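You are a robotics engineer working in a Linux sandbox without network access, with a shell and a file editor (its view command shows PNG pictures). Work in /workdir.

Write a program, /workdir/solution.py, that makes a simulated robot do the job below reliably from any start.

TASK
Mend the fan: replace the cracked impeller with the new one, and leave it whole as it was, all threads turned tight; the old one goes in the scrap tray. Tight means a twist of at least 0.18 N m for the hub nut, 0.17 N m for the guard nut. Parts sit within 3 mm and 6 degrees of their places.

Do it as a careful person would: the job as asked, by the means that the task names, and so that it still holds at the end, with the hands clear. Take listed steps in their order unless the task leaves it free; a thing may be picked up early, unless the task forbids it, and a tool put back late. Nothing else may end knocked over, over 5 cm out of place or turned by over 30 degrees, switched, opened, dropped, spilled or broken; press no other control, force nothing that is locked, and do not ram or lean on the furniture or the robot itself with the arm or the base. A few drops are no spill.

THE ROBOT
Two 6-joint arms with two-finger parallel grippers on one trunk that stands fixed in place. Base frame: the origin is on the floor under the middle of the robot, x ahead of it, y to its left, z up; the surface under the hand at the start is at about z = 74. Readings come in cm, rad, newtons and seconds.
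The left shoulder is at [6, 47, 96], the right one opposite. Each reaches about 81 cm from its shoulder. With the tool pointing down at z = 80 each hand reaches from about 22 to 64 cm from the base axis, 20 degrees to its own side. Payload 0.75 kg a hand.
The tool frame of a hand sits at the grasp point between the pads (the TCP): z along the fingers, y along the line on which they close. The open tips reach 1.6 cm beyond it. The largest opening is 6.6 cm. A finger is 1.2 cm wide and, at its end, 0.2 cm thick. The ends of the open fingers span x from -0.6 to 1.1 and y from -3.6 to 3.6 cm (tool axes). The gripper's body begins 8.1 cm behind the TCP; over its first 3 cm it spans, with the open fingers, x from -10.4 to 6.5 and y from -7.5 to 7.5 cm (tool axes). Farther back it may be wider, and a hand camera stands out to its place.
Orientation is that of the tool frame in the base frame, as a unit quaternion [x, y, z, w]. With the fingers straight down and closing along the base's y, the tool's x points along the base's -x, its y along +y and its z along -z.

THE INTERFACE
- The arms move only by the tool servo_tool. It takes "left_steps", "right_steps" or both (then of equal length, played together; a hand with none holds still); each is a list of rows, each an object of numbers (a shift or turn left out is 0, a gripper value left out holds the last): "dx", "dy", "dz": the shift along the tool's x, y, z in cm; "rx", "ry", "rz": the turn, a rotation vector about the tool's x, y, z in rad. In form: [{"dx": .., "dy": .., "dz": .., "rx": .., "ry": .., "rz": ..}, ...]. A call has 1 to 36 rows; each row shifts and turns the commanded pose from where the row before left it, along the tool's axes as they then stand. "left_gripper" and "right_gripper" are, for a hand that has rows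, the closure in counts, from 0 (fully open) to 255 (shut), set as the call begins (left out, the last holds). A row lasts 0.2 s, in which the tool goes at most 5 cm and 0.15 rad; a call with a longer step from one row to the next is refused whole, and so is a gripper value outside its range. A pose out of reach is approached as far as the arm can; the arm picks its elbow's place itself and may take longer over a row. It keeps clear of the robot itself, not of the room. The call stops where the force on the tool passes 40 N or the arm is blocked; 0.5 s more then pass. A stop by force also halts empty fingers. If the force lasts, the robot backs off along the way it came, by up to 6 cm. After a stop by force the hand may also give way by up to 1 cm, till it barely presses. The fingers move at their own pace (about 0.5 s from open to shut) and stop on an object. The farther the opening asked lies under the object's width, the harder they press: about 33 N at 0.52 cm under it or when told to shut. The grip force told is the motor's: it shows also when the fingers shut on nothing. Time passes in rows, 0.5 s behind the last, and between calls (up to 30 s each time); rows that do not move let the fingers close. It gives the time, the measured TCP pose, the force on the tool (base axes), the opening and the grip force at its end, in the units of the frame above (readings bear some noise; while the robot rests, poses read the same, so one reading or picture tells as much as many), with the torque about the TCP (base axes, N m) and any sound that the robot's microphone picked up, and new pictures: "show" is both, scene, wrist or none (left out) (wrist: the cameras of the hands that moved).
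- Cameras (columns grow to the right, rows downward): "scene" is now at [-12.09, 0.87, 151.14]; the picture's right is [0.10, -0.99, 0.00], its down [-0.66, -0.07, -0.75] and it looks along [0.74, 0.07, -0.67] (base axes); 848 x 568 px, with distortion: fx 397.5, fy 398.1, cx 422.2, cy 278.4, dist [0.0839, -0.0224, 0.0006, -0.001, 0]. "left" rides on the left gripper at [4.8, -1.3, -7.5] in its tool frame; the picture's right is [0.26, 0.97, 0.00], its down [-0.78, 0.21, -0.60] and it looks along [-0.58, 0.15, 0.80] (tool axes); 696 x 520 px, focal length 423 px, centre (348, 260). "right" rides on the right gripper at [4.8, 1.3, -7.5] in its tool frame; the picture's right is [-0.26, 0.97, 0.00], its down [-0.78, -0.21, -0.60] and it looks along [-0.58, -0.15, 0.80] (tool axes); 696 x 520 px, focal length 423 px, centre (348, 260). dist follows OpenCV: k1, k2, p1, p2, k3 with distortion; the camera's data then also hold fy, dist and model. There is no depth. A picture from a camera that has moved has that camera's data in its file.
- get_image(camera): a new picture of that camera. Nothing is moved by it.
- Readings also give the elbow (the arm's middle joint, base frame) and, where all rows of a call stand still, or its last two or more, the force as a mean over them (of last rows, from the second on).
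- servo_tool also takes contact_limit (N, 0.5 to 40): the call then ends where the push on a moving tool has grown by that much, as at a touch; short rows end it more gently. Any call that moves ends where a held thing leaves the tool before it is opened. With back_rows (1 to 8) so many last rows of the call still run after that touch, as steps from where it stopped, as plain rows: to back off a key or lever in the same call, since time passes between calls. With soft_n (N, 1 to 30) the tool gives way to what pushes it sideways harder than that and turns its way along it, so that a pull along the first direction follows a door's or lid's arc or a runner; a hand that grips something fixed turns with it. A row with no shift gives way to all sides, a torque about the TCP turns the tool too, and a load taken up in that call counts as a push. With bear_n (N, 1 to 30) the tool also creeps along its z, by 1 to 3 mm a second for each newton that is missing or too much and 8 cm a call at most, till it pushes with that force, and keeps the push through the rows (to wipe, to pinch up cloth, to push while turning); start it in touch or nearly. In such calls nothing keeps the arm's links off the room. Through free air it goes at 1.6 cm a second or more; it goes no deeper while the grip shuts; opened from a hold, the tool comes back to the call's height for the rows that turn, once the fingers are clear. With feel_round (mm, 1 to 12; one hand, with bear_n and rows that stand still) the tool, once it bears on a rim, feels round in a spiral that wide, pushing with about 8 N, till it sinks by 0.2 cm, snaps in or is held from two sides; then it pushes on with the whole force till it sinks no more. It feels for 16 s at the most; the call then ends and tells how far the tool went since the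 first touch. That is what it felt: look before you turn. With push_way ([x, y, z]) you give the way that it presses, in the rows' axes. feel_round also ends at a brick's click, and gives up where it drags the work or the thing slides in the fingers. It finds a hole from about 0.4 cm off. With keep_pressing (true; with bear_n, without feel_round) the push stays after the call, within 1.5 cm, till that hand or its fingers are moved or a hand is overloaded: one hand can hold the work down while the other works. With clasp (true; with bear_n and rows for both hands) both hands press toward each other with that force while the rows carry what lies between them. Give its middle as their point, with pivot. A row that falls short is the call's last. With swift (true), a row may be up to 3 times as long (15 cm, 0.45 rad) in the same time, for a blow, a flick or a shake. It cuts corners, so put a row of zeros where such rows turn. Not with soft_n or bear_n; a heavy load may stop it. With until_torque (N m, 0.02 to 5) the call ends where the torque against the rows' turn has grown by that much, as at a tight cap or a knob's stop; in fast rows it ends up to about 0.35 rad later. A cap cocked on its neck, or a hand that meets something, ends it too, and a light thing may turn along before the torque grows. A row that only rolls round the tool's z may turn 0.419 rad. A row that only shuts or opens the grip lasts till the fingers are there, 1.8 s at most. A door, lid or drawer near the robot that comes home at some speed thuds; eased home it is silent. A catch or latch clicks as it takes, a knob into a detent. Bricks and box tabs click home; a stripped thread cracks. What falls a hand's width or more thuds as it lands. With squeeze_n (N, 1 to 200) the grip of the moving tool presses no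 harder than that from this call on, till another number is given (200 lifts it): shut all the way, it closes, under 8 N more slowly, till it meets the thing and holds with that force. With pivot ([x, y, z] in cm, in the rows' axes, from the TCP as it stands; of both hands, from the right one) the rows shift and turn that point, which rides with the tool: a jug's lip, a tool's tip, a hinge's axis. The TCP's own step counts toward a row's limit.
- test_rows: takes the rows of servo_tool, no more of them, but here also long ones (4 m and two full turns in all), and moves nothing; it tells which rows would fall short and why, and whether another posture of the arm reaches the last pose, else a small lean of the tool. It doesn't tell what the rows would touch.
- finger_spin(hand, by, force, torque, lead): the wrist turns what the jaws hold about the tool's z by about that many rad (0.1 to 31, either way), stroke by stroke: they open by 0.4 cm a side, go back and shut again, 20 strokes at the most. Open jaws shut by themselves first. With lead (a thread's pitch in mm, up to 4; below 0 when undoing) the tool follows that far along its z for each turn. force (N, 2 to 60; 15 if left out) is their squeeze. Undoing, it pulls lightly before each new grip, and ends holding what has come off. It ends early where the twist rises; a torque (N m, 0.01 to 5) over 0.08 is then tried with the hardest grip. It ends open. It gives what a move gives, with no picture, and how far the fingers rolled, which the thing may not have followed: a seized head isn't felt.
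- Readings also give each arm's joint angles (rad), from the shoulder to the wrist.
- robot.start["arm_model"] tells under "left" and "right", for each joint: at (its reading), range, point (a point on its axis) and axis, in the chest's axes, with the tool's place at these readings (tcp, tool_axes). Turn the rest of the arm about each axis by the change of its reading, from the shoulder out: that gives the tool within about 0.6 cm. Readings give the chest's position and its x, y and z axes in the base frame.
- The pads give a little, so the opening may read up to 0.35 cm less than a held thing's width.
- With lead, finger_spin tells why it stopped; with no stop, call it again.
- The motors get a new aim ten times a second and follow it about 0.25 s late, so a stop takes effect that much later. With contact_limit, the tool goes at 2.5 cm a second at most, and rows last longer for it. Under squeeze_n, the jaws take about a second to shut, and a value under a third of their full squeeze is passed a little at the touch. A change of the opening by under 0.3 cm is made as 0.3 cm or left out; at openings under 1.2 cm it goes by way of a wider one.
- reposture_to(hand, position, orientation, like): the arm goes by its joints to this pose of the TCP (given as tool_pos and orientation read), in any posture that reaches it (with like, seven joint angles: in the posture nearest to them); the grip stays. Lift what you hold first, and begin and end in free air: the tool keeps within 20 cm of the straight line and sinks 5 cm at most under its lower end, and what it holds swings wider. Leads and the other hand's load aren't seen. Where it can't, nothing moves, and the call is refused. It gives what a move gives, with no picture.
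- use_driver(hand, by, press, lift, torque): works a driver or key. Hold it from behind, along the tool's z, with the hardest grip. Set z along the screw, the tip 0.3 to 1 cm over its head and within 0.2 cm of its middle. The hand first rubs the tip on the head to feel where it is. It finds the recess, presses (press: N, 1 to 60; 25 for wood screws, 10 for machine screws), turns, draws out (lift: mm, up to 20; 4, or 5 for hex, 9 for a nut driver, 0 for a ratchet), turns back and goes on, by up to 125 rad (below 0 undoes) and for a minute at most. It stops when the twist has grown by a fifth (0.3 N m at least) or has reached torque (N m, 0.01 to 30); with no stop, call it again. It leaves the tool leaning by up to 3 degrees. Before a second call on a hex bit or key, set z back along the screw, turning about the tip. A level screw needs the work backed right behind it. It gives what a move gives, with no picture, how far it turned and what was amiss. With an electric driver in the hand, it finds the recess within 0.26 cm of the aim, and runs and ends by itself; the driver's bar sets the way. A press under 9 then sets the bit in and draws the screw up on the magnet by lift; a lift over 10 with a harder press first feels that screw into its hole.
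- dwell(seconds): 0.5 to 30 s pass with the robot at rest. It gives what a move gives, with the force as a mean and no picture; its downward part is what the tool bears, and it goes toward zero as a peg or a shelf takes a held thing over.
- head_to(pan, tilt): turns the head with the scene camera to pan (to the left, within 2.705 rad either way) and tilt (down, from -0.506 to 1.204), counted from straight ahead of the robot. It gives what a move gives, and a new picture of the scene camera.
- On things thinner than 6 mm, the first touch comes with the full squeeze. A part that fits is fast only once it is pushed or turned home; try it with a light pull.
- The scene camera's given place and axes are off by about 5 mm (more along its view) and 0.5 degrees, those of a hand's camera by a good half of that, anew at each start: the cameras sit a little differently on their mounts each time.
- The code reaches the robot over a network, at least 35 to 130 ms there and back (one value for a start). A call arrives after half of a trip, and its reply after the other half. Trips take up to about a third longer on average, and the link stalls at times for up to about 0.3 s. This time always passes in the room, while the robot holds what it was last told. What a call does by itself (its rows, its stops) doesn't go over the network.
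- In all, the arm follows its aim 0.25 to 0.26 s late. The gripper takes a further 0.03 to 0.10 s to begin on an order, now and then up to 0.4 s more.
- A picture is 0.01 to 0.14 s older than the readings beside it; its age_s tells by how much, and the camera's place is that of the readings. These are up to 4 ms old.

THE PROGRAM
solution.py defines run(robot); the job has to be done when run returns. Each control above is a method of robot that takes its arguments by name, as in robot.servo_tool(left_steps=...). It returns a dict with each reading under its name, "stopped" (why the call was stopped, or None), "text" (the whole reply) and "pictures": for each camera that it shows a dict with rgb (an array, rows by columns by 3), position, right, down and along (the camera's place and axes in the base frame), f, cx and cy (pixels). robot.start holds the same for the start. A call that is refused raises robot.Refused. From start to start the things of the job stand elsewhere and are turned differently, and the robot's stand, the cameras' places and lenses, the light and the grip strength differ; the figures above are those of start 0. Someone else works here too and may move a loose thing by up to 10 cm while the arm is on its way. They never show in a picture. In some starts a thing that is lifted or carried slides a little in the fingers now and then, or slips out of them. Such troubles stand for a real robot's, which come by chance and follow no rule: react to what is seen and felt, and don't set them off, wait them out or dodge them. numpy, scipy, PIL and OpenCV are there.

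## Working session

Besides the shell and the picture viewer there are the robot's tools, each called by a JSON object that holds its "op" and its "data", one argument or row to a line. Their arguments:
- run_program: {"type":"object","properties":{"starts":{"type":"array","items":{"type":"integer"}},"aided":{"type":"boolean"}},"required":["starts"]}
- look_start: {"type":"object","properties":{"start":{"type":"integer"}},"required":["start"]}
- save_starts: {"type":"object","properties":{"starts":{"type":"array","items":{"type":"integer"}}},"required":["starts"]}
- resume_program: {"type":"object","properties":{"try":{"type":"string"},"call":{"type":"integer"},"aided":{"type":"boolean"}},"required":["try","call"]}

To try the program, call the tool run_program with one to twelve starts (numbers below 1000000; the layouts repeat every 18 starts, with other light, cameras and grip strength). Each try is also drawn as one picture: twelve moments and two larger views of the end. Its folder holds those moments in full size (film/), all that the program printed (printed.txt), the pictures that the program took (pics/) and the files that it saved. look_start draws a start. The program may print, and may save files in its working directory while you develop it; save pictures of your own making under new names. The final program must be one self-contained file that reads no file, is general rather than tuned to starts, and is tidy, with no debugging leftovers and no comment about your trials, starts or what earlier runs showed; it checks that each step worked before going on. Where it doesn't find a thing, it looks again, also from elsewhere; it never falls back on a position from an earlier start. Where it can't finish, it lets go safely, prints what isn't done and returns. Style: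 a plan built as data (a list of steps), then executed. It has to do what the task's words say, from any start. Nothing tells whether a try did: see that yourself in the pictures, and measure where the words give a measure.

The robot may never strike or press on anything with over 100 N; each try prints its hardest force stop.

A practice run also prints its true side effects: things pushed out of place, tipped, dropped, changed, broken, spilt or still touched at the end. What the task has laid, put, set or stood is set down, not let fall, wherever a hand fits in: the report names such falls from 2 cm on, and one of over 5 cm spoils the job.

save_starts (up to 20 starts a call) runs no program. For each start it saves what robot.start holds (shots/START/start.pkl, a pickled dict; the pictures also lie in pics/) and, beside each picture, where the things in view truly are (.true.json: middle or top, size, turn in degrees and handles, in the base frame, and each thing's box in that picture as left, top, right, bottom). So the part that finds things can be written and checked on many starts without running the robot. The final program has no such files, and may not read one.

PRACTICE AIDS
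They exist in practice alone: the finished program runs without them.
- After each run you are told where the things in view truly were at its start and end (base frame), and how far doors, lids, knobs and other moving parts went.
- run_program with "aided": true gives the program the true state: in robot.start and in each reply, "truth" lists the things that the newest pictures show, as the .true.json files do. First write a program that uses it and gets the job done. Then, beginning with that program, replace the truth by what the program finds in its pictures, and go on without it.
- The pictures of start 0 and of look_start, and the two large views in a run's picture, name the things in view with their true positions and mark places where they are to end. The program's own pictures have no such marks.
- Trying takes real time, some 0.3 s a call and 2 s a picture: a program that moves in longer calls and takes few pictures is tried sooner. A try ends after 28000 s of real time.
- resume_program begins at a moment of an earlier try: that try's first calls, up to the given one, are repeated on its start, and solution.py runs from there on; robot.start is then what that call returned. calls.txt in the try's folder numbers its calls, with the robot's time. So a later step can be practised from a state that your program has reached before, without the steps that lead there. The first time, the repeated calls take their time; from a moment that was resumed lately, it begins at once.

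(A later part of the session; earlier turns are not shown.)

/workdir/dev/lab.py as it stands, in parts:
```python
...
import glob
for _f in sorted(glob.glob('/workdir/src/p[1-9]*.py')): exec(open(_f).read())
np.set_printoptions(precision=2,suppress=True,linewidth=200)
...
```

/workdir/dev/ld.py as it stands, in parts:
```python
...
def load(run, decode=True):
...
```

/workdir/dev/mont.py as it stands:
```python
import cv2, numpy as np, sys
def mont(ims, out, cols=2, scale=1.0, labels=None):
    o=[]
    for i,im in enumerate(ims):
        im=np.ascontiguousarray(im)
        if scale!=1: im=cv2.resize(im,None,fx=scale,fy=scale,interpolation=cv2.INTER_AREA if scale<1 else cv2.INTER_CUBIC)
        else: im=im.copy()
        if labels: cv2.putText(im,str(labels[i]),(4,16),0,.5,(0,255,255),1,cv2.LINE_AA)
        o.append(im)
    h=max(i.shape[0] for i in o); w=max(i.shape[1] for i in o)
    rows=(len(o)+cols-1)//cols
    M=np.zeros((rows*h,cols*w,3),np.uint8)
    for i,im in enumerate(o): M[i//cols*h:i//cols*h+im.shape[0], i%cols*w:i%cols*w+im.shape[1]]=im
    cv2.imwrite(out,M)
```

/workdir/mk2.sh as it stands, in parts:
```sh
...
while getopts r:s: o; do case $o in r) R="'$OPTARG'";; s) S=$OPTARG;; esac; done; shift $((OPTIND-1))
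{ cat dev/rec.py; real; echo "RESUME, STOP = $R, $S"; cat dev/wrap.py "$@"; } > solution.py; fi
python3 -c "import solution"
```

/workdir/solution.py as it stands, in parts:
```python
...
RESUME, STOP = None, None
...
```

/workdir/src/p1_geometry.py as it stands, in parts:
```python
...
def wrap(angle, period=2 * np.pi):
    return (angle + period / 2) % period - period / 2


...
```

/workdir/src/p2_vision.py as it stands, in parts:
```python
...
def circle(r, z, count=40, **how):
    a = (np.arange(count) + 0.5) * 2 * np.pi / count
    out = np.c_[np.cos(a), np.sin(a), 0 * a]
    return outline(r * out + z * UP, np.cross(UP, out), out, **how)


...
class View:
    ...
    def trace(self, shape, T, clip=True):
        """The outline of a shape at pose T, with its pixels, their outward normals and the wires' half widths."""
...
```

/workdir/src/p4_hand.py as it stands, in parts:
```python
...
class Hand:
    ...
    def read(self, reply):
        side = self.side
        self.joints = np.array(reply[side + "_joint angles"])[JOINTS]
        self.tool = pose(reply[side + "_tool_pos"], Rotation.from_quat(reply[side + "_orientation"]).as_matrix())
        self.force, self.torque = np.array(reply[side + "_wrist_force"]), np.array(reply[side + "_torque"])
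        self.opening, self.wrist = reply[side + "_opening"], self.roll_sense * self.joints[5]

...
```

{"op": "run_program", "data": {
  "starts": [10,1,0],
  "aided": true
}}

```text
start 10: the program ran to its end; ended at 1813 s after 1101 calls; force stops 0; side effects: none; picture: runs/052_start10/film.png
truly, at the start (base frame, cm): fan frame middle [44.7, 23.4, 79.7], turned -74.0 degrees; new impeller middle [67.6, 50.6, 76.0], turned -39.0 degrees; fan guard middle [45.7, 23.7, 86.3], turned -74.0 degrees; hub nut middle [44.7, 23.4, 85.0], turned -74.0 degrees; guard nut middle [54.2, 26.1, 85.7], turned -74.0 degrees; guard nut middle [37.6, 30.3, 85.7], turned -74.0 degrees; guard nut middle [42.3, 13.8, 85.7], turned -74.0 degrees; cracked impeller middle [44.7, 23.4, 81.8], turned -74.0 degrees; fan scrap top [43.4, -19.7, 74.4], turned -112.0 degrees; scrap tray middle [43.4, -19.7, 75.7], turned -112.0 degrees
truly, at the end (base frame, cm): fan frame middle [33.7, 8.3, 79.7], turned -76.0 degrees; new impeller middle [33.7, 8.2, 81.8], turned -98.0 degrees; fan guard middle [34.8, 8.4, 86.3], turned -76.0 degrees; hub nut middle [33.7, 8.3, 85.0], turned 18.0 degrees; guard nut middle [43.3, 10.6, 85.8], turned -130.0 degrees; guard nut middle [26.9, 15.4, 85.8], turned -130.0 degrees; guard nut middle [51.9, 24.1, 75.1], turned -8.0 degrees; cracked impeller middle [43.3, -19.9, 76.4], turned -110.0 degrees; fan scrap top [43.4, -19.7, 74.4], turned -112.0 degrees; scrap tray middle [43.4, -19.7, 75.7], turned -112.0 degrees
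trouble: the guard nut doesn't find its place
trouble: the guard nut doesn't find its place
trouble: the guard nut doesn't find its place
trouble: the guard nut doesn't find its place
trouble: the guard nut doesn't find its place
not done: screw on guard nut 3; tighten the guard nuts; put the fan back in its place; take the hands clear
t 1813 calls 1101 cpu 56

start 1: the program ran to its end; ended at 1493 s after 964 calls; force stops 0; side effects: none; picture: runs/052_start1/film.png
truly, at the start (base frame, cm): fan frame middle [41.7, 22.0, 79.7], turned -71.0 degrees; new impeller middle [52.4, 58.6, 76.0], turned 141.0 degrees; fan guard middle [42.7, 22.3, 86.3], turned -71.0 degrees; hub nut middle [41.7, 22.0, 85.0], turned -71.0 degrees; guard nut middle [51.1, 25.1, 85.7], turned -71.0 degrees; guard nut middle [34.3, 28.5, 85.7], turned -71.0 degrees; guard nut middle [39.7, 12.3, 85.7], turned -71.0 degrees; cracked impeller middle [41.7, 22.0, 81.8], turned -71.0 degrees; fan scrap top [37.0, -15.7, 74.4], turned -89.0 degrees; scrap tray middle [37.0, -15.7, 75.7], turned -89.0 degrees; leaflet middle [73.5, 12.2, 87.3], turned -105.0 degrees
truly, at the end (base frame, cm): fan frame middle [33.0, 9.8, 79.7], turned -74.0 degrees; new impeller middle [32.9, 9.8, 81.8], turned 72.0 degrees; fan guard middle [34.0, 10.1, 86.3], turned -74.0 degrees; hub nut middle [33.0, 9.8, 85.0], turned 23.0 degrees; guard nut middle [36.9, 32.8, 75.1], turned 7.0 degrees; guard nut middle [41.1, 40.4, 75.1], turned 82.0 degrees; guard nut middle [48.3, 44.8, 75.1], turned 95.0 degrees; cracked impeller middle [37.3, -15.6, 76.4], turned -102.0 degrees; fan scrap top [37.0, -15.7, 74.4], turned -89.0 degrees; scrap tray middle [37.0, -15.7, 75.7],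 turned -89.0 degrees
trouble: the guard nut doesn't find its place
trouble: the guard nut doesn't find its place
trouble: the guard nut doesn't find its place
trouble: the guard nut doesn't find its place
trouble: the guard nut doesn't find its place
not done: screw on guard nut 1; screw on guard nut 2; screw on guard nut 3; tighten the guard nuts; put the fan back in its place; take the hands clear
t 1493 calls 964 cpu 52

start 0: the program ran to its end; ended at 1708 s after 1083 calls; force stops 0; side effects: none; picture: runs/052_start0/film.png
truly, at the start (base frame, cm): fan frame middle [46.2, 12.3, 79.7], turned -112.0 degrees; new impeller middle [46.9, 45.8, 76.0], turned 107.0 degrees; fan guard middle [47.2, 11.9, 86.3], turned -112.0 degrees; hub nut middle [46.2, 12.3, 85.0], turned -112.0 degrees; guard nut middle [55.3, 8.5, 85.7], turned -112.0 degrees; guard nut middle [44.8, 22.1, 85.7], turned -112.0 degrees; guard nut middle [38.4, 6.2, 85.7], turned -112.0 degrees; cracked impeller middle [46.2, 12.3, 81.8], turned -112.0 degrees; fan scrap top [43.3, -22.5, 74.4], turned -118.0 degrees; scrap tray middle [43.3, -22.5, 75.7], turned -118.0 degrees
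truly, at the end (base frame, cm): fan frame middle [33.1, 10.5, 79.7], turned -109.0 degrees; new impeller middle [33.1, 10.5, 81.8], turned 56.0 degrees; fan guard middle [34.1, 10.1, 86.3], turned -109.0 degrees; hub nut middle [33.1, 10.5, 85.0], turned -16.0 degrees; guard nut middle [37.4, 32.2, 75.1], turned -25.0 degrees; guard nut middle [39.0, 56.6, 75.1], turned 63.0 degrees; guard nut middle [47.8, 59.4, 75.1], turned 83.0 degrees; cracked impeller middle [44.0, -22.8, 76.4], turned -148.0 degrees; fan scrap top [43.3, -22.5, 74.4], turned -118.0 degrees; scrap tray middle [43.3, -22.5, 75.7], turned -118.0 degrees
trouble: the hub nut doesn't find its place
trouble: the guard nut doesn't find its place
trouble: the guard nut doesn't find its place
trouble: the guard nut doesn't find its place
trouble: the guard nut doesn't find its place
trouble: the guard nut doesn't find its place
not done: screw on guard nut 1; screw on guard nut 2; screw on guard nut 3; tighten the guard nuts; put the fan back in its place; take the hands clear
t 1708 calls 1083 cpu 54
```

```bash
cd /workdir && for s in 10 1 0; do echo start $s; grep '==== STEP' runs/052_start$s/log.txt | awk '{printf "%s:%s ", $5, $1}'; echo; done; awk '/STEP 18/{c++} c==1' runs/052_start1/log.txt | cut -c1-210 | head -70
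```

```text
start 10
0:0.0 1:10.4 2:10.4 3:16.7 4:63.1 5:111.7 6:161.3 7:201.8 8:261.2 9:334.7 10:417.0 11:508.8 12:552.7 13:651.2 14:732.6 15:812.7 16:923.2 17:967.5 18:1015.8 19:1171.4 20:1301.9 20:1390.9 20:1473.5 20:1583.2 20:1696.6 
start 1
0:0.0 1:11.2 2:11.2 3:17.2 4:67.7 5:116.7 6:163.6 7:207.5 8:255.3 9:347.1 10:430.0 11:510.6 12:554.8 13:649.9 14:729.6 15:794.2 16:906.6 17:947.8 18:998.1 18:1088.8 18:1170.4 18:1275.4 18:1384.0 
start 0
0:0.0 1:10.7 2:10.7 3:71.4 4:118.7 5:172.9 6:219.3 7:268.7 8:320.7 9:396.6 10:491.7 11:587.2 12:628.5 13:743.4 14:838.7 15:901.4 15:1003.3 16:1091.1 17:1136.2 18:1194.5 18:1286.0 18:1369.1 18:1478.4 18:1586.5 
  998.1 #684 ==== STEP 18 screw on guard nut 1
  998.1 #684 screw_on  0 
  998.1 #684   start_thread  guard nut0 
  998.1 #684     fetch  L guard nut0 -2.80 
 1006.3 #685       travel L [36.86 32.93 82.69]@-44 93.34 3.20  = p [36.66 32.61 82.94] F [-0.4 -0.6  0.3] w 3.16
 1006.3 #686       sight  L guard nut0 75 (0) (-1,0,1) (1,1,1,0.00,0.00,0.00)  = sup 1.00 n36 [37.   32.9  73.87]@143 ang 2267 slack 2267 headerr -2 true [36.9, 33.0, 75.1] y55.0 t0 off [-0.17 -0.5   9.07]
 1006.3 #686       pick  L guard nut0 -2.80 None 
 1006.3 #686         centre  L guard nut0 3.05 0.20 -2.80 None 
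 1012.6 #688           settle L [36.99 32.91 78.68]@-43 0.20  = miss [ 0.01 -0.02  0.07] lag [ 0.25  0.32 -0.7 ]
 1012.6 #689           sight  L guard nut0  = sup 0.97 n36 [36.91 32.85 73.78]@143 ang 2267 slack 2267 headerr -2 true [36.9, 33.0, 75.1] y55.0 t0 off [-0.07  0.11  4.83]
 1012.6 #689         centre  L guard nut0 1.25 0.12 -2.80 None 
 1018.8 #691           settle L [36.92 32.83 76.78]@-44 0.12  = miss [ 0.02 -0.09  0.09] lag [ 0.18  0.14 -0.67]
 1018.8 #692           sight  L guard nut0  = sup 0.97 n33 [36.83 32.84 73.74]@143 ang 2267 slack 2267 headerr -2 true [36.9, 33.0, 75.1] y55.0 t0 off [-0.03  0.12  2.95]
 1020.0 #693         lift  L guard nut0 3.00 1.00 15 
 1023.5 #696           pull L 3.00 1.00 15 [-0.01  0.01  1.  ]  = False p [36.61 33.09 79.16] F [ 0.5  0.4 -1.2] w 2.34
 1023.5 #697           sight_load  L  = sup 1.00 n24 held [-0.08  0.02  3.  ]@174 tilt 0.4 w 2.34
 1023.5 #697         = True
 1026.4 #698     travel L [42.53 11.82 93.34]@-64 93.34 None  = p [42.14 11.91 92.99] F [-1.8  2.3 -0.6] w 2.34
 1026.4 #699     sight_load  L  = sup 0.99 n24 held [-0.04  0.03  2.94]@174 tilt 0.9 w 2.34
 1026.4 #700     sight_fan  L 45 turns=(-0.05,0,0.05) = sup 0.77 n230 [33.11  9.91 73.71]@15 tilt 1.1 true [33.0, 9.8] y16.0 t0
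 1032.3 #703     poise L [42.37 12.39 91.69]@-65 0.15  = miss [ 0.08 -0.19  0.11] lag [-0.15 -0.01 -0.78]
 1032.3 #704     sight_fan  L 18 (0.50,0.50,0.50,0.02,0.02,0.04)  = sup 0.85 n175 [33.24  9.85 73.7 ]@14 tilt 1.4 true [33.0, 9.8] y16.0 t0
 1038.0 #707     poise L [42.81 12.27 88.82]@-65  = miss [-0.03 -0.08  0.07] lag [-0.14 -0.01 -0.76]
 1038.0 #708     sight_load  L  = sup 0.91 n24 held [-0.    0.01  2.9 ]@173 tilt 1.5 w 2.34
 1038.0 #709     sight_fan  L 18 (0.50,0.50,0.50,0.02,0.02,0.04)  = sup 0.89 n91 [33.12  9.91 73.78]@14 tilt 1.2 true [33.0, 9.8] y16.0 t0
 1040.2 #710     poise L [42.27 12.08 88.66]@-65 0.15  = miss [ 0.06 -0.09  0.06] lag [-0.11 -0.05 -0.73]
 1046.5 #718     lower L 1.50 0.10 3  = True p [42.26 12.05 88.08] F [-0.4  0.8  6.2] w 2.34
 1046.5 #718     feel_for  [42.69 12.34 88.08]@-65 0.05 0.10 0.12 
 1049.8 #719       tap L [42.69 12.34 88.08]@-65  = [ 0.09 -0.11 -0.  ] p [42.78 12.23 88.08] F [-0.1  0.5  7.4] w 2.34
 1053.2 #720       tap L [42.69 12.34 88.08]@-65  = [ 0.11 -0.02 -0.01] p [42.8  12.32 88.07] F [-0.6  1.6  9. ] w 2.34
 1056.6 #721       tap L [42.68 12.35 88.08]@-65  = [0.03 0.04 0.01] p [42.71 12.39 88.09] F [-1.   1.2  7.4] w 2.34
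 1060.0 #722       tap L [42.66 12.3  88.08]@-65  = [-0.07 -0.09 -0.02] p [42.59 12.21 88.06] F [0.  1.  7.1] w 2.34
 1063.4 #723       tap L [42.66 12.31 88.08]@-65  = [ 0.03  0.03 -0.  ] p [42.69 12.34 88.08] F [0.3 1.  5.7] w 2.34
 1066.8 #724       tap L [42.6  12.34 88.08]@-65  = [ 0.02 -0.08 -0.02] p [42.62 12.26 88.06] F [0.4 1.1 7.2] w 2.34
 1070.2 #725       tap L [42.6  12.38 88.08]@-65  = [-0.02  0.05  0.02] p [42.58 12.43 88.1 ] F [-1.7  2.2  6. ] w 2.34
 1073.5 #726       tap L [42.61 12.35 88.08]@-65  = [ 0.12 -0.04  0.01] p [42.73 12.31 88.09] F [-0.9  2.3  6.2] w 2.34
 1076.9 #727       tap L [42.6  12.35 88.08]@-65  = [ 0.12  0.03 -0.  ] p [42.72 12.38 88.08] F [-1.7  1.6  6.7] w 2.34
 1080.3 #728       tap L [42.6  12.35 88.08]@-65  = [-0.01 -0.12  0.01] p [42.59 12.23 88.09] F [-0.3  2.   7.2] w 2.34
 1083.7 #729       tap L [42.6  12.35 88.08]@-65  = [ 0.06 -0.06 -0.01] p [42.66 12.29 88.07] F [0.4 1.5 7.2] w 2.34
 1087.1 #730       tap L [42.59 12.35 88.08]@-65  = [0.05 0.01 0.01] p [42.64 12.36 88.09] F [-1.   2.6  6.7] w 2.34
 1087.1 #730       !! feel_for Trouble("the guard nut doesn't find its place")
 1087.1 #730     !! start_thread Trouble("the guard nut doesn't find its place")
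 1087.1 #730   !! screw_on Trouble("the guard nut doesn't find its place")
 1087.1 #730 back_off  1 
```

```bash
cd /workdir && cat > dev/pv.py <<'E'
"""python3 dev/pv.py RUNDIR n1,n2,.. [-c crop] : pictures by call number (or lo-hi)"""
import sys,argparse; sys.path.insert(0,'/workdir/dev')
import pickle,cv2,numpy as np
from mont import *
def stream(run):
    n=0;last=None
    with open('/workdir/runs/'+run+'/rec.pkl','rb') as f:
        while True:
            try: nm,kw,r=pickle.load(f)
            except Exception: return
            if nm not in('note','start'): n+=1
            yield n,nm,kw,r
if __name__=='__main__':
    a=argparse.ArgumentParser();a.add_argument('run');a.add_argument('sel');a.add_argument('-c',default='0,340,100,600');a.add_argument('-s',type=float,default=1);a.add_argument('-n',type=int,default=3);a.add_argument('-g',type=float,default=0.75);a.add_argument('-b',type=int,default=0)
    a=a.parse_args();want=set()
    for x in a.sel.split(','):
        lo,_,hi=x.partition('-');want|=set(range(int(lo),int(hi or lo)+1))
    y0,y1,x0,x1=map(int,a.c.split(','));ims=[];labs=[]
    for n,nm,kw,r in stream(a.run):
        if n+a.b in want:
            for c,p in (r.get('pictures') or {}).items():
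                im=cv2.imdecode(p['rgb'],1)[:,:,::-1]
                im=cv2.resize(im,(x1-x0,y1-y0)) if c=='scene' and a.c=='0,340,100,600' else im[y0:y1,x0:x1]
                ims.append((255*(im/255.)**a.g).astype(np.uint8));labs.append('#%d %s'%(n+a.b,c))
    mont(ims,'/workdir/v/a.png',a.n,a.s,labs)
E
python3 dev/pv.py 052_start1 699,700,704,708,709,731-740 -c 0,400,100,600 -n 3; awk '/STEP 1[89]/{c++} c>=1 && c<=2' runs/052_start10/log.txt | grep -E 'tap|lower|feel_for|poise|STEP|sight_load|sight_fan' | cut -c1-190 | head -50
```

```text
 1015.8 #683 ==== STEP 18 screw on guard nut 1
 1051.1 #701           sight_load  L  = sup 1.00 n23 held [-0.09  0.03  2.97]@173 tilt 0.9 w 2.31
 1053.7 #703     sight_load  L  = sup 0.97 n23 held [-0.06  0.03  2.93]@173 tilt 1.6 w 2.31
 1053.7 #704     sight_fan  L 45 turns=(-0.05,0,0.05) = sup 0.80 n236 [34.    9.21 73.7 ]@12 tilt 1.6 true [33.8, 8.2] y13.0 t0
 1058.0 #706     poise L [43.61 10.81 91.58]@-67 0.15  = miss [-0.   -0.05  0.07] lag [-0.61 -0.26 -1.64]
 1058.0 #707     sight_fan  L 18 (0.50,0.50,0.50,0.02,0.02,0.04)  = sup 0.85 n179 [34.08  9.19 73.66]@12 tilt 1.6 true [33.8, 8.2] y13.0 t0
 1060.3 #708     poise L [43.82 11.13 88.68]@-68  = miss [0.02 0.01 0.07] lag [-0.6  -0.25 -1.6 ]
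 1060.3 #709     sight_load  L  = sup 0.92 n23 held [-0.05  0.01  2.92]@172 tilt 2.0 w 2.31
 1060.3 #710     sight_fan  L 18 (0.50,0.50,0.50,0.02,0.02,0.04)  = sup 0.87 n91 [34.02  9.11 73.73]@12 tilt 1.7 true [33.8, 8.2] y13.0 t0
 1062.5 #711     poise L [43.32 10.84 88.56]@-68 0.15  = miss [-0.06 -0.09  0.07] lag [-0.63 -0.3  -1.57]
 1068.2 #718     lower L 1.50 0.10 3  = True p [43.33 10.77 87.98] F [1.  0.3 5.4] w 2.31
 1068.2 #718     feel_for  [43.75 11.09 87.98]@-68 0.05 0.10 0.12 
 1071.6 #719       tap L [43.75 11.09 87.98]@-68  = [ 0.03 -0.06 -0.01] p [43.78 11.03 87.97] F [-0.5  1.1  6.7] w 2.31
 1075.0 #720       tap L [43.74 11.12 87.98]@-68  = [ 0.01 -0.03 -0.01] p [43.75 11.09 87.97] F [-0.2  1.2  6.5] w 2.31
 1078.5 #721       tap L [43.78 11.16 87.98]@-68  = [-0.02  0.02  0.01] p [43.76 11.18 87.99] F [-0.4  0.6  7.6] w 2.31
 1081.9 #722       tap L [43.66 11.09 87.98]@-68  = [-0.07 -0.   -0.01] p [43.59 11.09 87.97] F [-2.5  3.   4.9] w 2.31
 1085.4 #723       tap L [43.84 11.11 87.98]@-68  = [ 0.01 -0.04  0.01] p [43.85 11.07 87.99] F [-0.3  0.9  6.6] w 2.31
 1088.8 #724       tap L [43.68 11.04 87.98]@-68  = [-0.   -0.02 -0.01] p [43.68 11.02 87.97] F [-1.2  0.7  8.4] w 2.31
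 1092.2 #725       tap L [43.67 11.14 87.98]@-68  = [ 0.05  0.02 -0.  ] p [43.72 11.16 87.98] F [-0.3  0.1  6.9] w 2.31
 1095.6 #726       tap L [43.84 11.15 87.98]@-68  = [ 0.01  0.01 -0.  ] p [43.85 11.16 87.98] F [-0.6  0.4  7.3] w 2.31
 1099.0 #727       tap L [43.66 11.12 87.98]@-68  = [-0.    0.06  0.02] p [43.66 11.18 88.  ] F [-0.2  0.7  7.7] w 2.31
 1102.4 #728       tap L [43.76 10.96 87.98]@-68  = [ 0.05 -0.01  0.01] p [43.81 10.95 87.99] F [ 0.7 -0.1  7.3] w 2.31
 1105.8 #729       tap L [43.67 11.09 87.98]@-68  = [-0.   -0.01  0.02] p [43.67 11.08 88.  ] F [0.3 1.9 7.3] w 2.31
 1109.3 #730       tap L [43.71 10.95 87.98]@-68  = [-0.09 -0.07 -0.17] p [43.62 10.88 87.81] F [ 2.  -0.7  1.8] w 2.34
 1111.0 #732       lower L 0.42 0.10 3 [ 0.01  0.03 -1.  ]  = True p [43.64 10.88 87.79] F [0.2 1.6 6.4] w 2.31
 1171.4 #761 ==== STEP 19 screw on guard nut 2
 1199.8 #775           sight_load  L  = sup 1.00 n25 held [-0.2   0.03  3.03]@159 tilt 0.8 w 2.34
 1203.4 #777     sight_load  L  = sup 1.00 n25 held [-0.18  0.02  2.99]@159 tilt 2.8 w 2.34
 1203.4 #778     sight_fan  L 45 turns=(-0.05,0,0.05) = sup 0.63 n102 [34.03  9.08 73.52]@13 tilt 2.3 true [33.7, 8.2] y14.0 t0
 1207.9 #780     poise L [27.31 15.41 91.64]@-96 0.15  = miss [-0.04  0.03 -0.05] lag [-0.54  0.06 -1.33]
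 1207.9 #781     sight_fan  L 18 (0.50,0.50,0.50,0.02,0.02,0.04)  = sup 0.68 n117 [34.13  8.94 73.65]@13 tilt 1.7 true [33.7, 8.2] y14.0 t0
 1210.1 #782     poise L [27.34 15.99 88.7 ]@-96  = miss [ 0.    0.05 -0.09] lag [-0.54  0.09 -1.37]
 1210.1 #783     sight_load  L  = sup 1.00 n25 held [-0.17  0.03  2.99]@159 tilt 1.7 w 2.34
 1210.1 #784     sight_fan  L 18 (0.50,0.50,0.50,0.02,0.02,0.04)  = sup 0.69 n90 [34.09  8.86 73.64]@13 tilt 1.6 true [33.7, 8.2] y14.0 t0
 1212.4 #785     poise L [27.79 15.89 88.53]@-96 0.15  = miss [-0.05  0.05  0.05] lag [-0.57  0.11 -1.35]
 1217.3 #791     lower L 1.50 0.10 3  = True p [27.81 15.86 88.01] F [-0.3  0.9  5.4] w 2.34
 1217.3 #791     feel_for  [27.29 15.99 88.01]@-96 0.05 0.10 0.12 
 1220.7 #792       tap L [27.29 15.99 88.01]@-96  = [-0.04 -0.03 -0.06] p [27.25 15.96 87.95] F [-0.2  1.2  6.6] w 2.34
 1224.1 #793       tap L [27.33 16.01 88.01]@-96  = [-0.04 -0.01 -0.05] p [27.29 16.   87.96] F [0.4 1.4 5.9] w 2.34
 1227.5 #794       tap L [27.36 15.96 88.01]@-96  = [-0.04  0.02 -0.02] p [27.32 15.98 87.99] F [-2.8  1.4  5.2] w 2.34
 1231.0 #795       tap L [27.29 16.09 88.01]@-96  = [-0.    0.04 -0.03] p [27.29 16.13 87.98] F [-0.5  1.6  4.4] w 2.34
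 1234.4 #796       tap L [27.33 15.9  88.01]@-96  = [-0.02  0.02 -0.04] p [27.31 15.92 87.97] F [-0.5  1.7  5.9] w 2.34
 1237.8 #797       tap L [27.38 16.04 88.01]@-96  = [-0.01  0.02 -0.11] p [27.37 16.06 87.9 ] F [0.  0.7 5.1] w 2.34
 1241.2 #798       tap L [27.2  16.04 88.01]@-96  = [-0.09  0.01 -0.09] p [27.11 16.05 87.92] F [-1.3  0.8  6.4] w 2.34
 1244.6 #799       tap L [27.21 16.05 88.01]@-96  = [ 0.02 -0.03 -0.12] p [27.23 16.02 87.89] F [-0.6  0.4  5.2] w 2.34
 1301.9 #824 ==== STEP 20 screw on guard nut 3
 1328.0 #837           sight_load  L  = sup 1.00 n24 held [-0.07  0.03  3.17]@157 tilt 1.8 w 2.31
 1332.4 #839     sight_load  L  = sup 0.92 n24 held [-0.03  0.03  3.09]@157 tilt 3.3 w 2.31
 1332.4 #840     sight_fan  L 45 turns=(-0.05,0,0.05) = sup 0.65 n269 [34.45  9.11 73.95]@13 tilt 1.9 true [33.7, 8.3] y14.0 t0
 1339.3 #843     poise L [31.43 -0.98 91.55]@-113 0.15  = miss [0.01 0.05 0.01] lag [-0.85 -0.13 -0.75]
```

View /workdir/v/a.png

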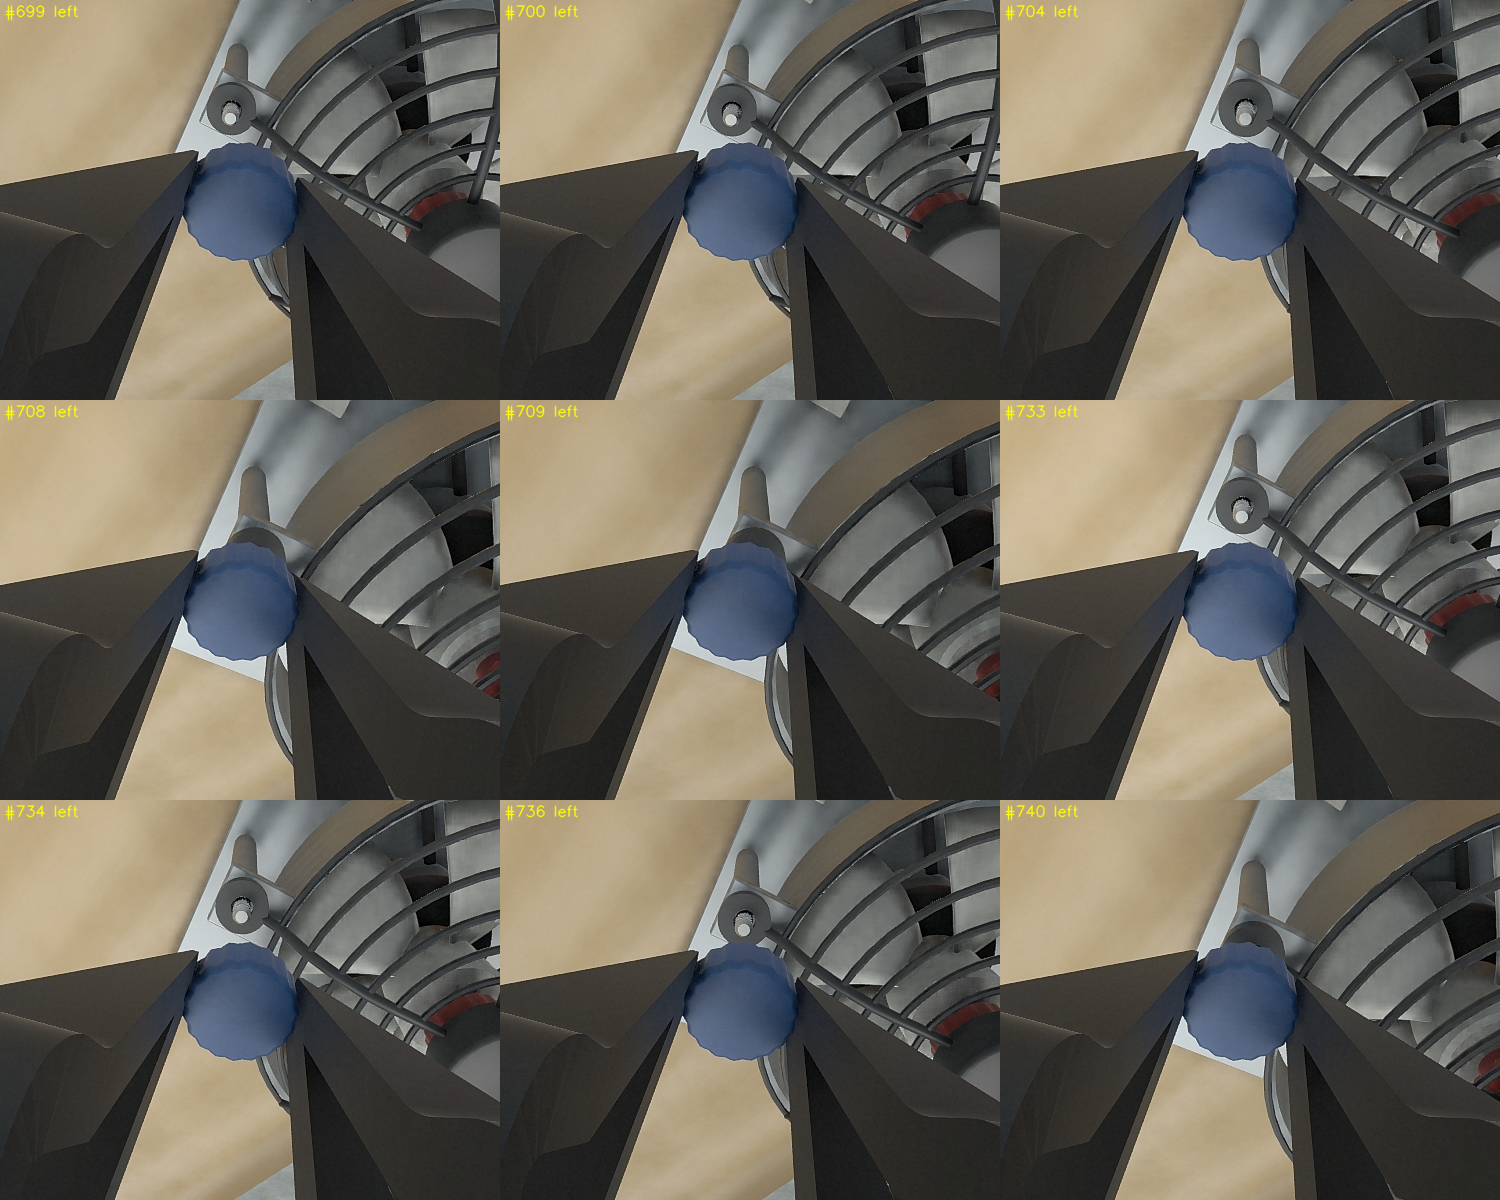

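```bash
cd /workdir && cat > dev/replay.py <<'E'
"""offline replay of a recorded try from one of its checkpoints, with the code in src/"""
import sys,os,glob,pickle,cv2,numpy as np
sys.path.insert(0,'/workdir/dev')
from pv import stream
from mont import mont
class Diverged(BaseException): pass
def events(run):
    return [(n,nm,kw,r) for n,nm,kw,r in stream(run) if nm!='note']
def decode(r):
    r=dict(r)
    if r.get('pictures'): r['pictures']={c:dict(p,rgb=cv2.imdecode(p['rgb'],1)) for c,p in r['pictures'].items()}
    return r
class Replay:
    class Refused(Exception): pass
    def __init__(s,E,n,stop=1e9):
        s.E,s.n,s.stop=E,n,stop;s.start=decode(E[0][3]);s.truth=None
        if len(s.start.get('pictures') or {})<3: s.start['pictures']={c:p for e in E[1:4] for c,p in decode(e[3])['pictures'].items()}
    def note(s,*a): pass
    def __getattr__(s,name):
        def call(**kw):
            if s.n+1>=len(s.E) or s.E[s.n+1][1]!=name or s.n>=s.stop: raise Diverged('call %d: %s'%(s.n+1,name))
            s.n+=1;r=decode(s.E[s.n][3])
            if r.get('pictures'): s.truth=r.get('truth')
            return r
        return call
def module(src=None):
    G={'__name__':'sol'}
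    text=open(src).read().replace('\nRESUME, STOP = ','\nRESUME, STOP = None, None #') if src else '\n\n'.join(open(f).read() for f in sorted(glob.glob('/workdir/src/p[1-9]*.py')))+'\nRESUME=STOP=None\n'+open('/workdir/dev/wrap.py').read()
    open('/tmp/sol.py','w').write(text);exec(compile(text,'/tmp/sol.py','exec'),G);return G
def restore(G,run,state,E=None,stop=1e9,quiet=True,base=0):
    E=E or events(run);first,n,st=pickle.load(open('/workdir/runs/%s/%s'%(run,state),'rb'))
    S=G['_S'];S['robot']=robot=Replay(E,n-base,stop-base);S['f']=open(os.devnull,'w') if quiet else sys.stdout;S['base']=base;S['depth']=0
    S['job']=job=G['Job'](robot)
    for o,d in zip(G['_owners'](job),st): o.__dict__.update({k:G['_unpack'](v,job) for k,v in d.items()})
    return job,first
def states(run,step): return sorted((os.path.basename(f) for f in glob.glob('/workdir/runs/%s/state_%02d_*.pkl'%(run,step))),key=lambda f:int(f[9:-4]))
def do(G,job,i):
    t,step,*a=G['PLAN'][i]
    try: getattr(job,step.__name__)(*a)
    except (Diverged,G['Trouble']) as e: return e
def draw(v,items,k=1,g=0.7,crop=None):
    im=cv2.resize((255*(v.rgb[:,:,::-1]/255.)**g).astype(np.uint8),None,fx=k,fy=k,interpolation=cv2.INTER_CUBIC)
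    for n,(shape,T) in enumerate(items):
        for u in v.trace(shape,T)[1]: cv2.circle(im,tuple(np.round(((u+.5)*k-.5)*8).astype(int)),7,[(0,255,0),(0,255,255),(255,0,255)][n%3],-1,cv2.LINE_AA,3)
    if crop: im=im[int(crop[0]*k):int(crop[1]*k),int(crop[2]*k):int(crop[3]*k)]
    return im
E
cat > /tmp/a.py <<'E'
import sys; sys.path.insert(0,'/workdir/dev')
from replay import *
G=module();loc=G['locate'];ims=[];labs=[]
def spy(view,shape,guess,*a,**k):
    f=loc(view,shape,guess,*a,**k)
    if shape is G['stud']:
        print(run,st,'sup %.2f'%f.support,(f.pose-guess)[:3,3]);ims.append(draw(view,[(shape,guess),(shape,f.pose)],3,crop=(50,170,280,410)));labs.append(run[4:]+' '+st[6:8])
    return f
G['locate']=spy
for run in ('052_start1','052_start10','052_start0'):
    E=events(run)
    for step in (18,19,20):
        for st in states(run,step)[:3]:
            job,i=restore(G,run,st,E);do(G,job,i)
mont(ims,'/workdir/v/a.png',4,1,labs)
E
python3 /tmp/a.py
```

```text
052_start1 state_18_684.pkl sup 0.68 [ 0.31 -0.08  0.  ]
052_start1 state_18_731.pkl sup 0.72 [ 0.28 -0.05 -0.  ]
052_start1 state_18_780.pkl sup 0.72 [ 0.29 -0.06 -0.  ]
052_start10 state_18_683.pkl sup 0.68 [0.16 0.26 0.  ]
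052_start10 state_19_761.pkl sup 0.72 [ 0.1   0.37 -0.  ]
052_start10 state_20_824.pkl sup 0.70 [0.02 0.34 0.  ]
052_start10 state_20_866.pkl sup 0.67 [0.01 0.36 0.  ]
052_start10 state_20_914.pkl sup 0.71 [0.06 0.41 0.  ]
052_start0 state_18_794.pkl sup 0.73 [ 0.05 -0.2  -0.  ]
052_start0 state_18_840.pkl sup 0.61 [ 0.07 -0.19 -0.  ]
052_start0 state_18_891.pkl sup 0.69 [ 0.05 -0.2  -0.  ]
```

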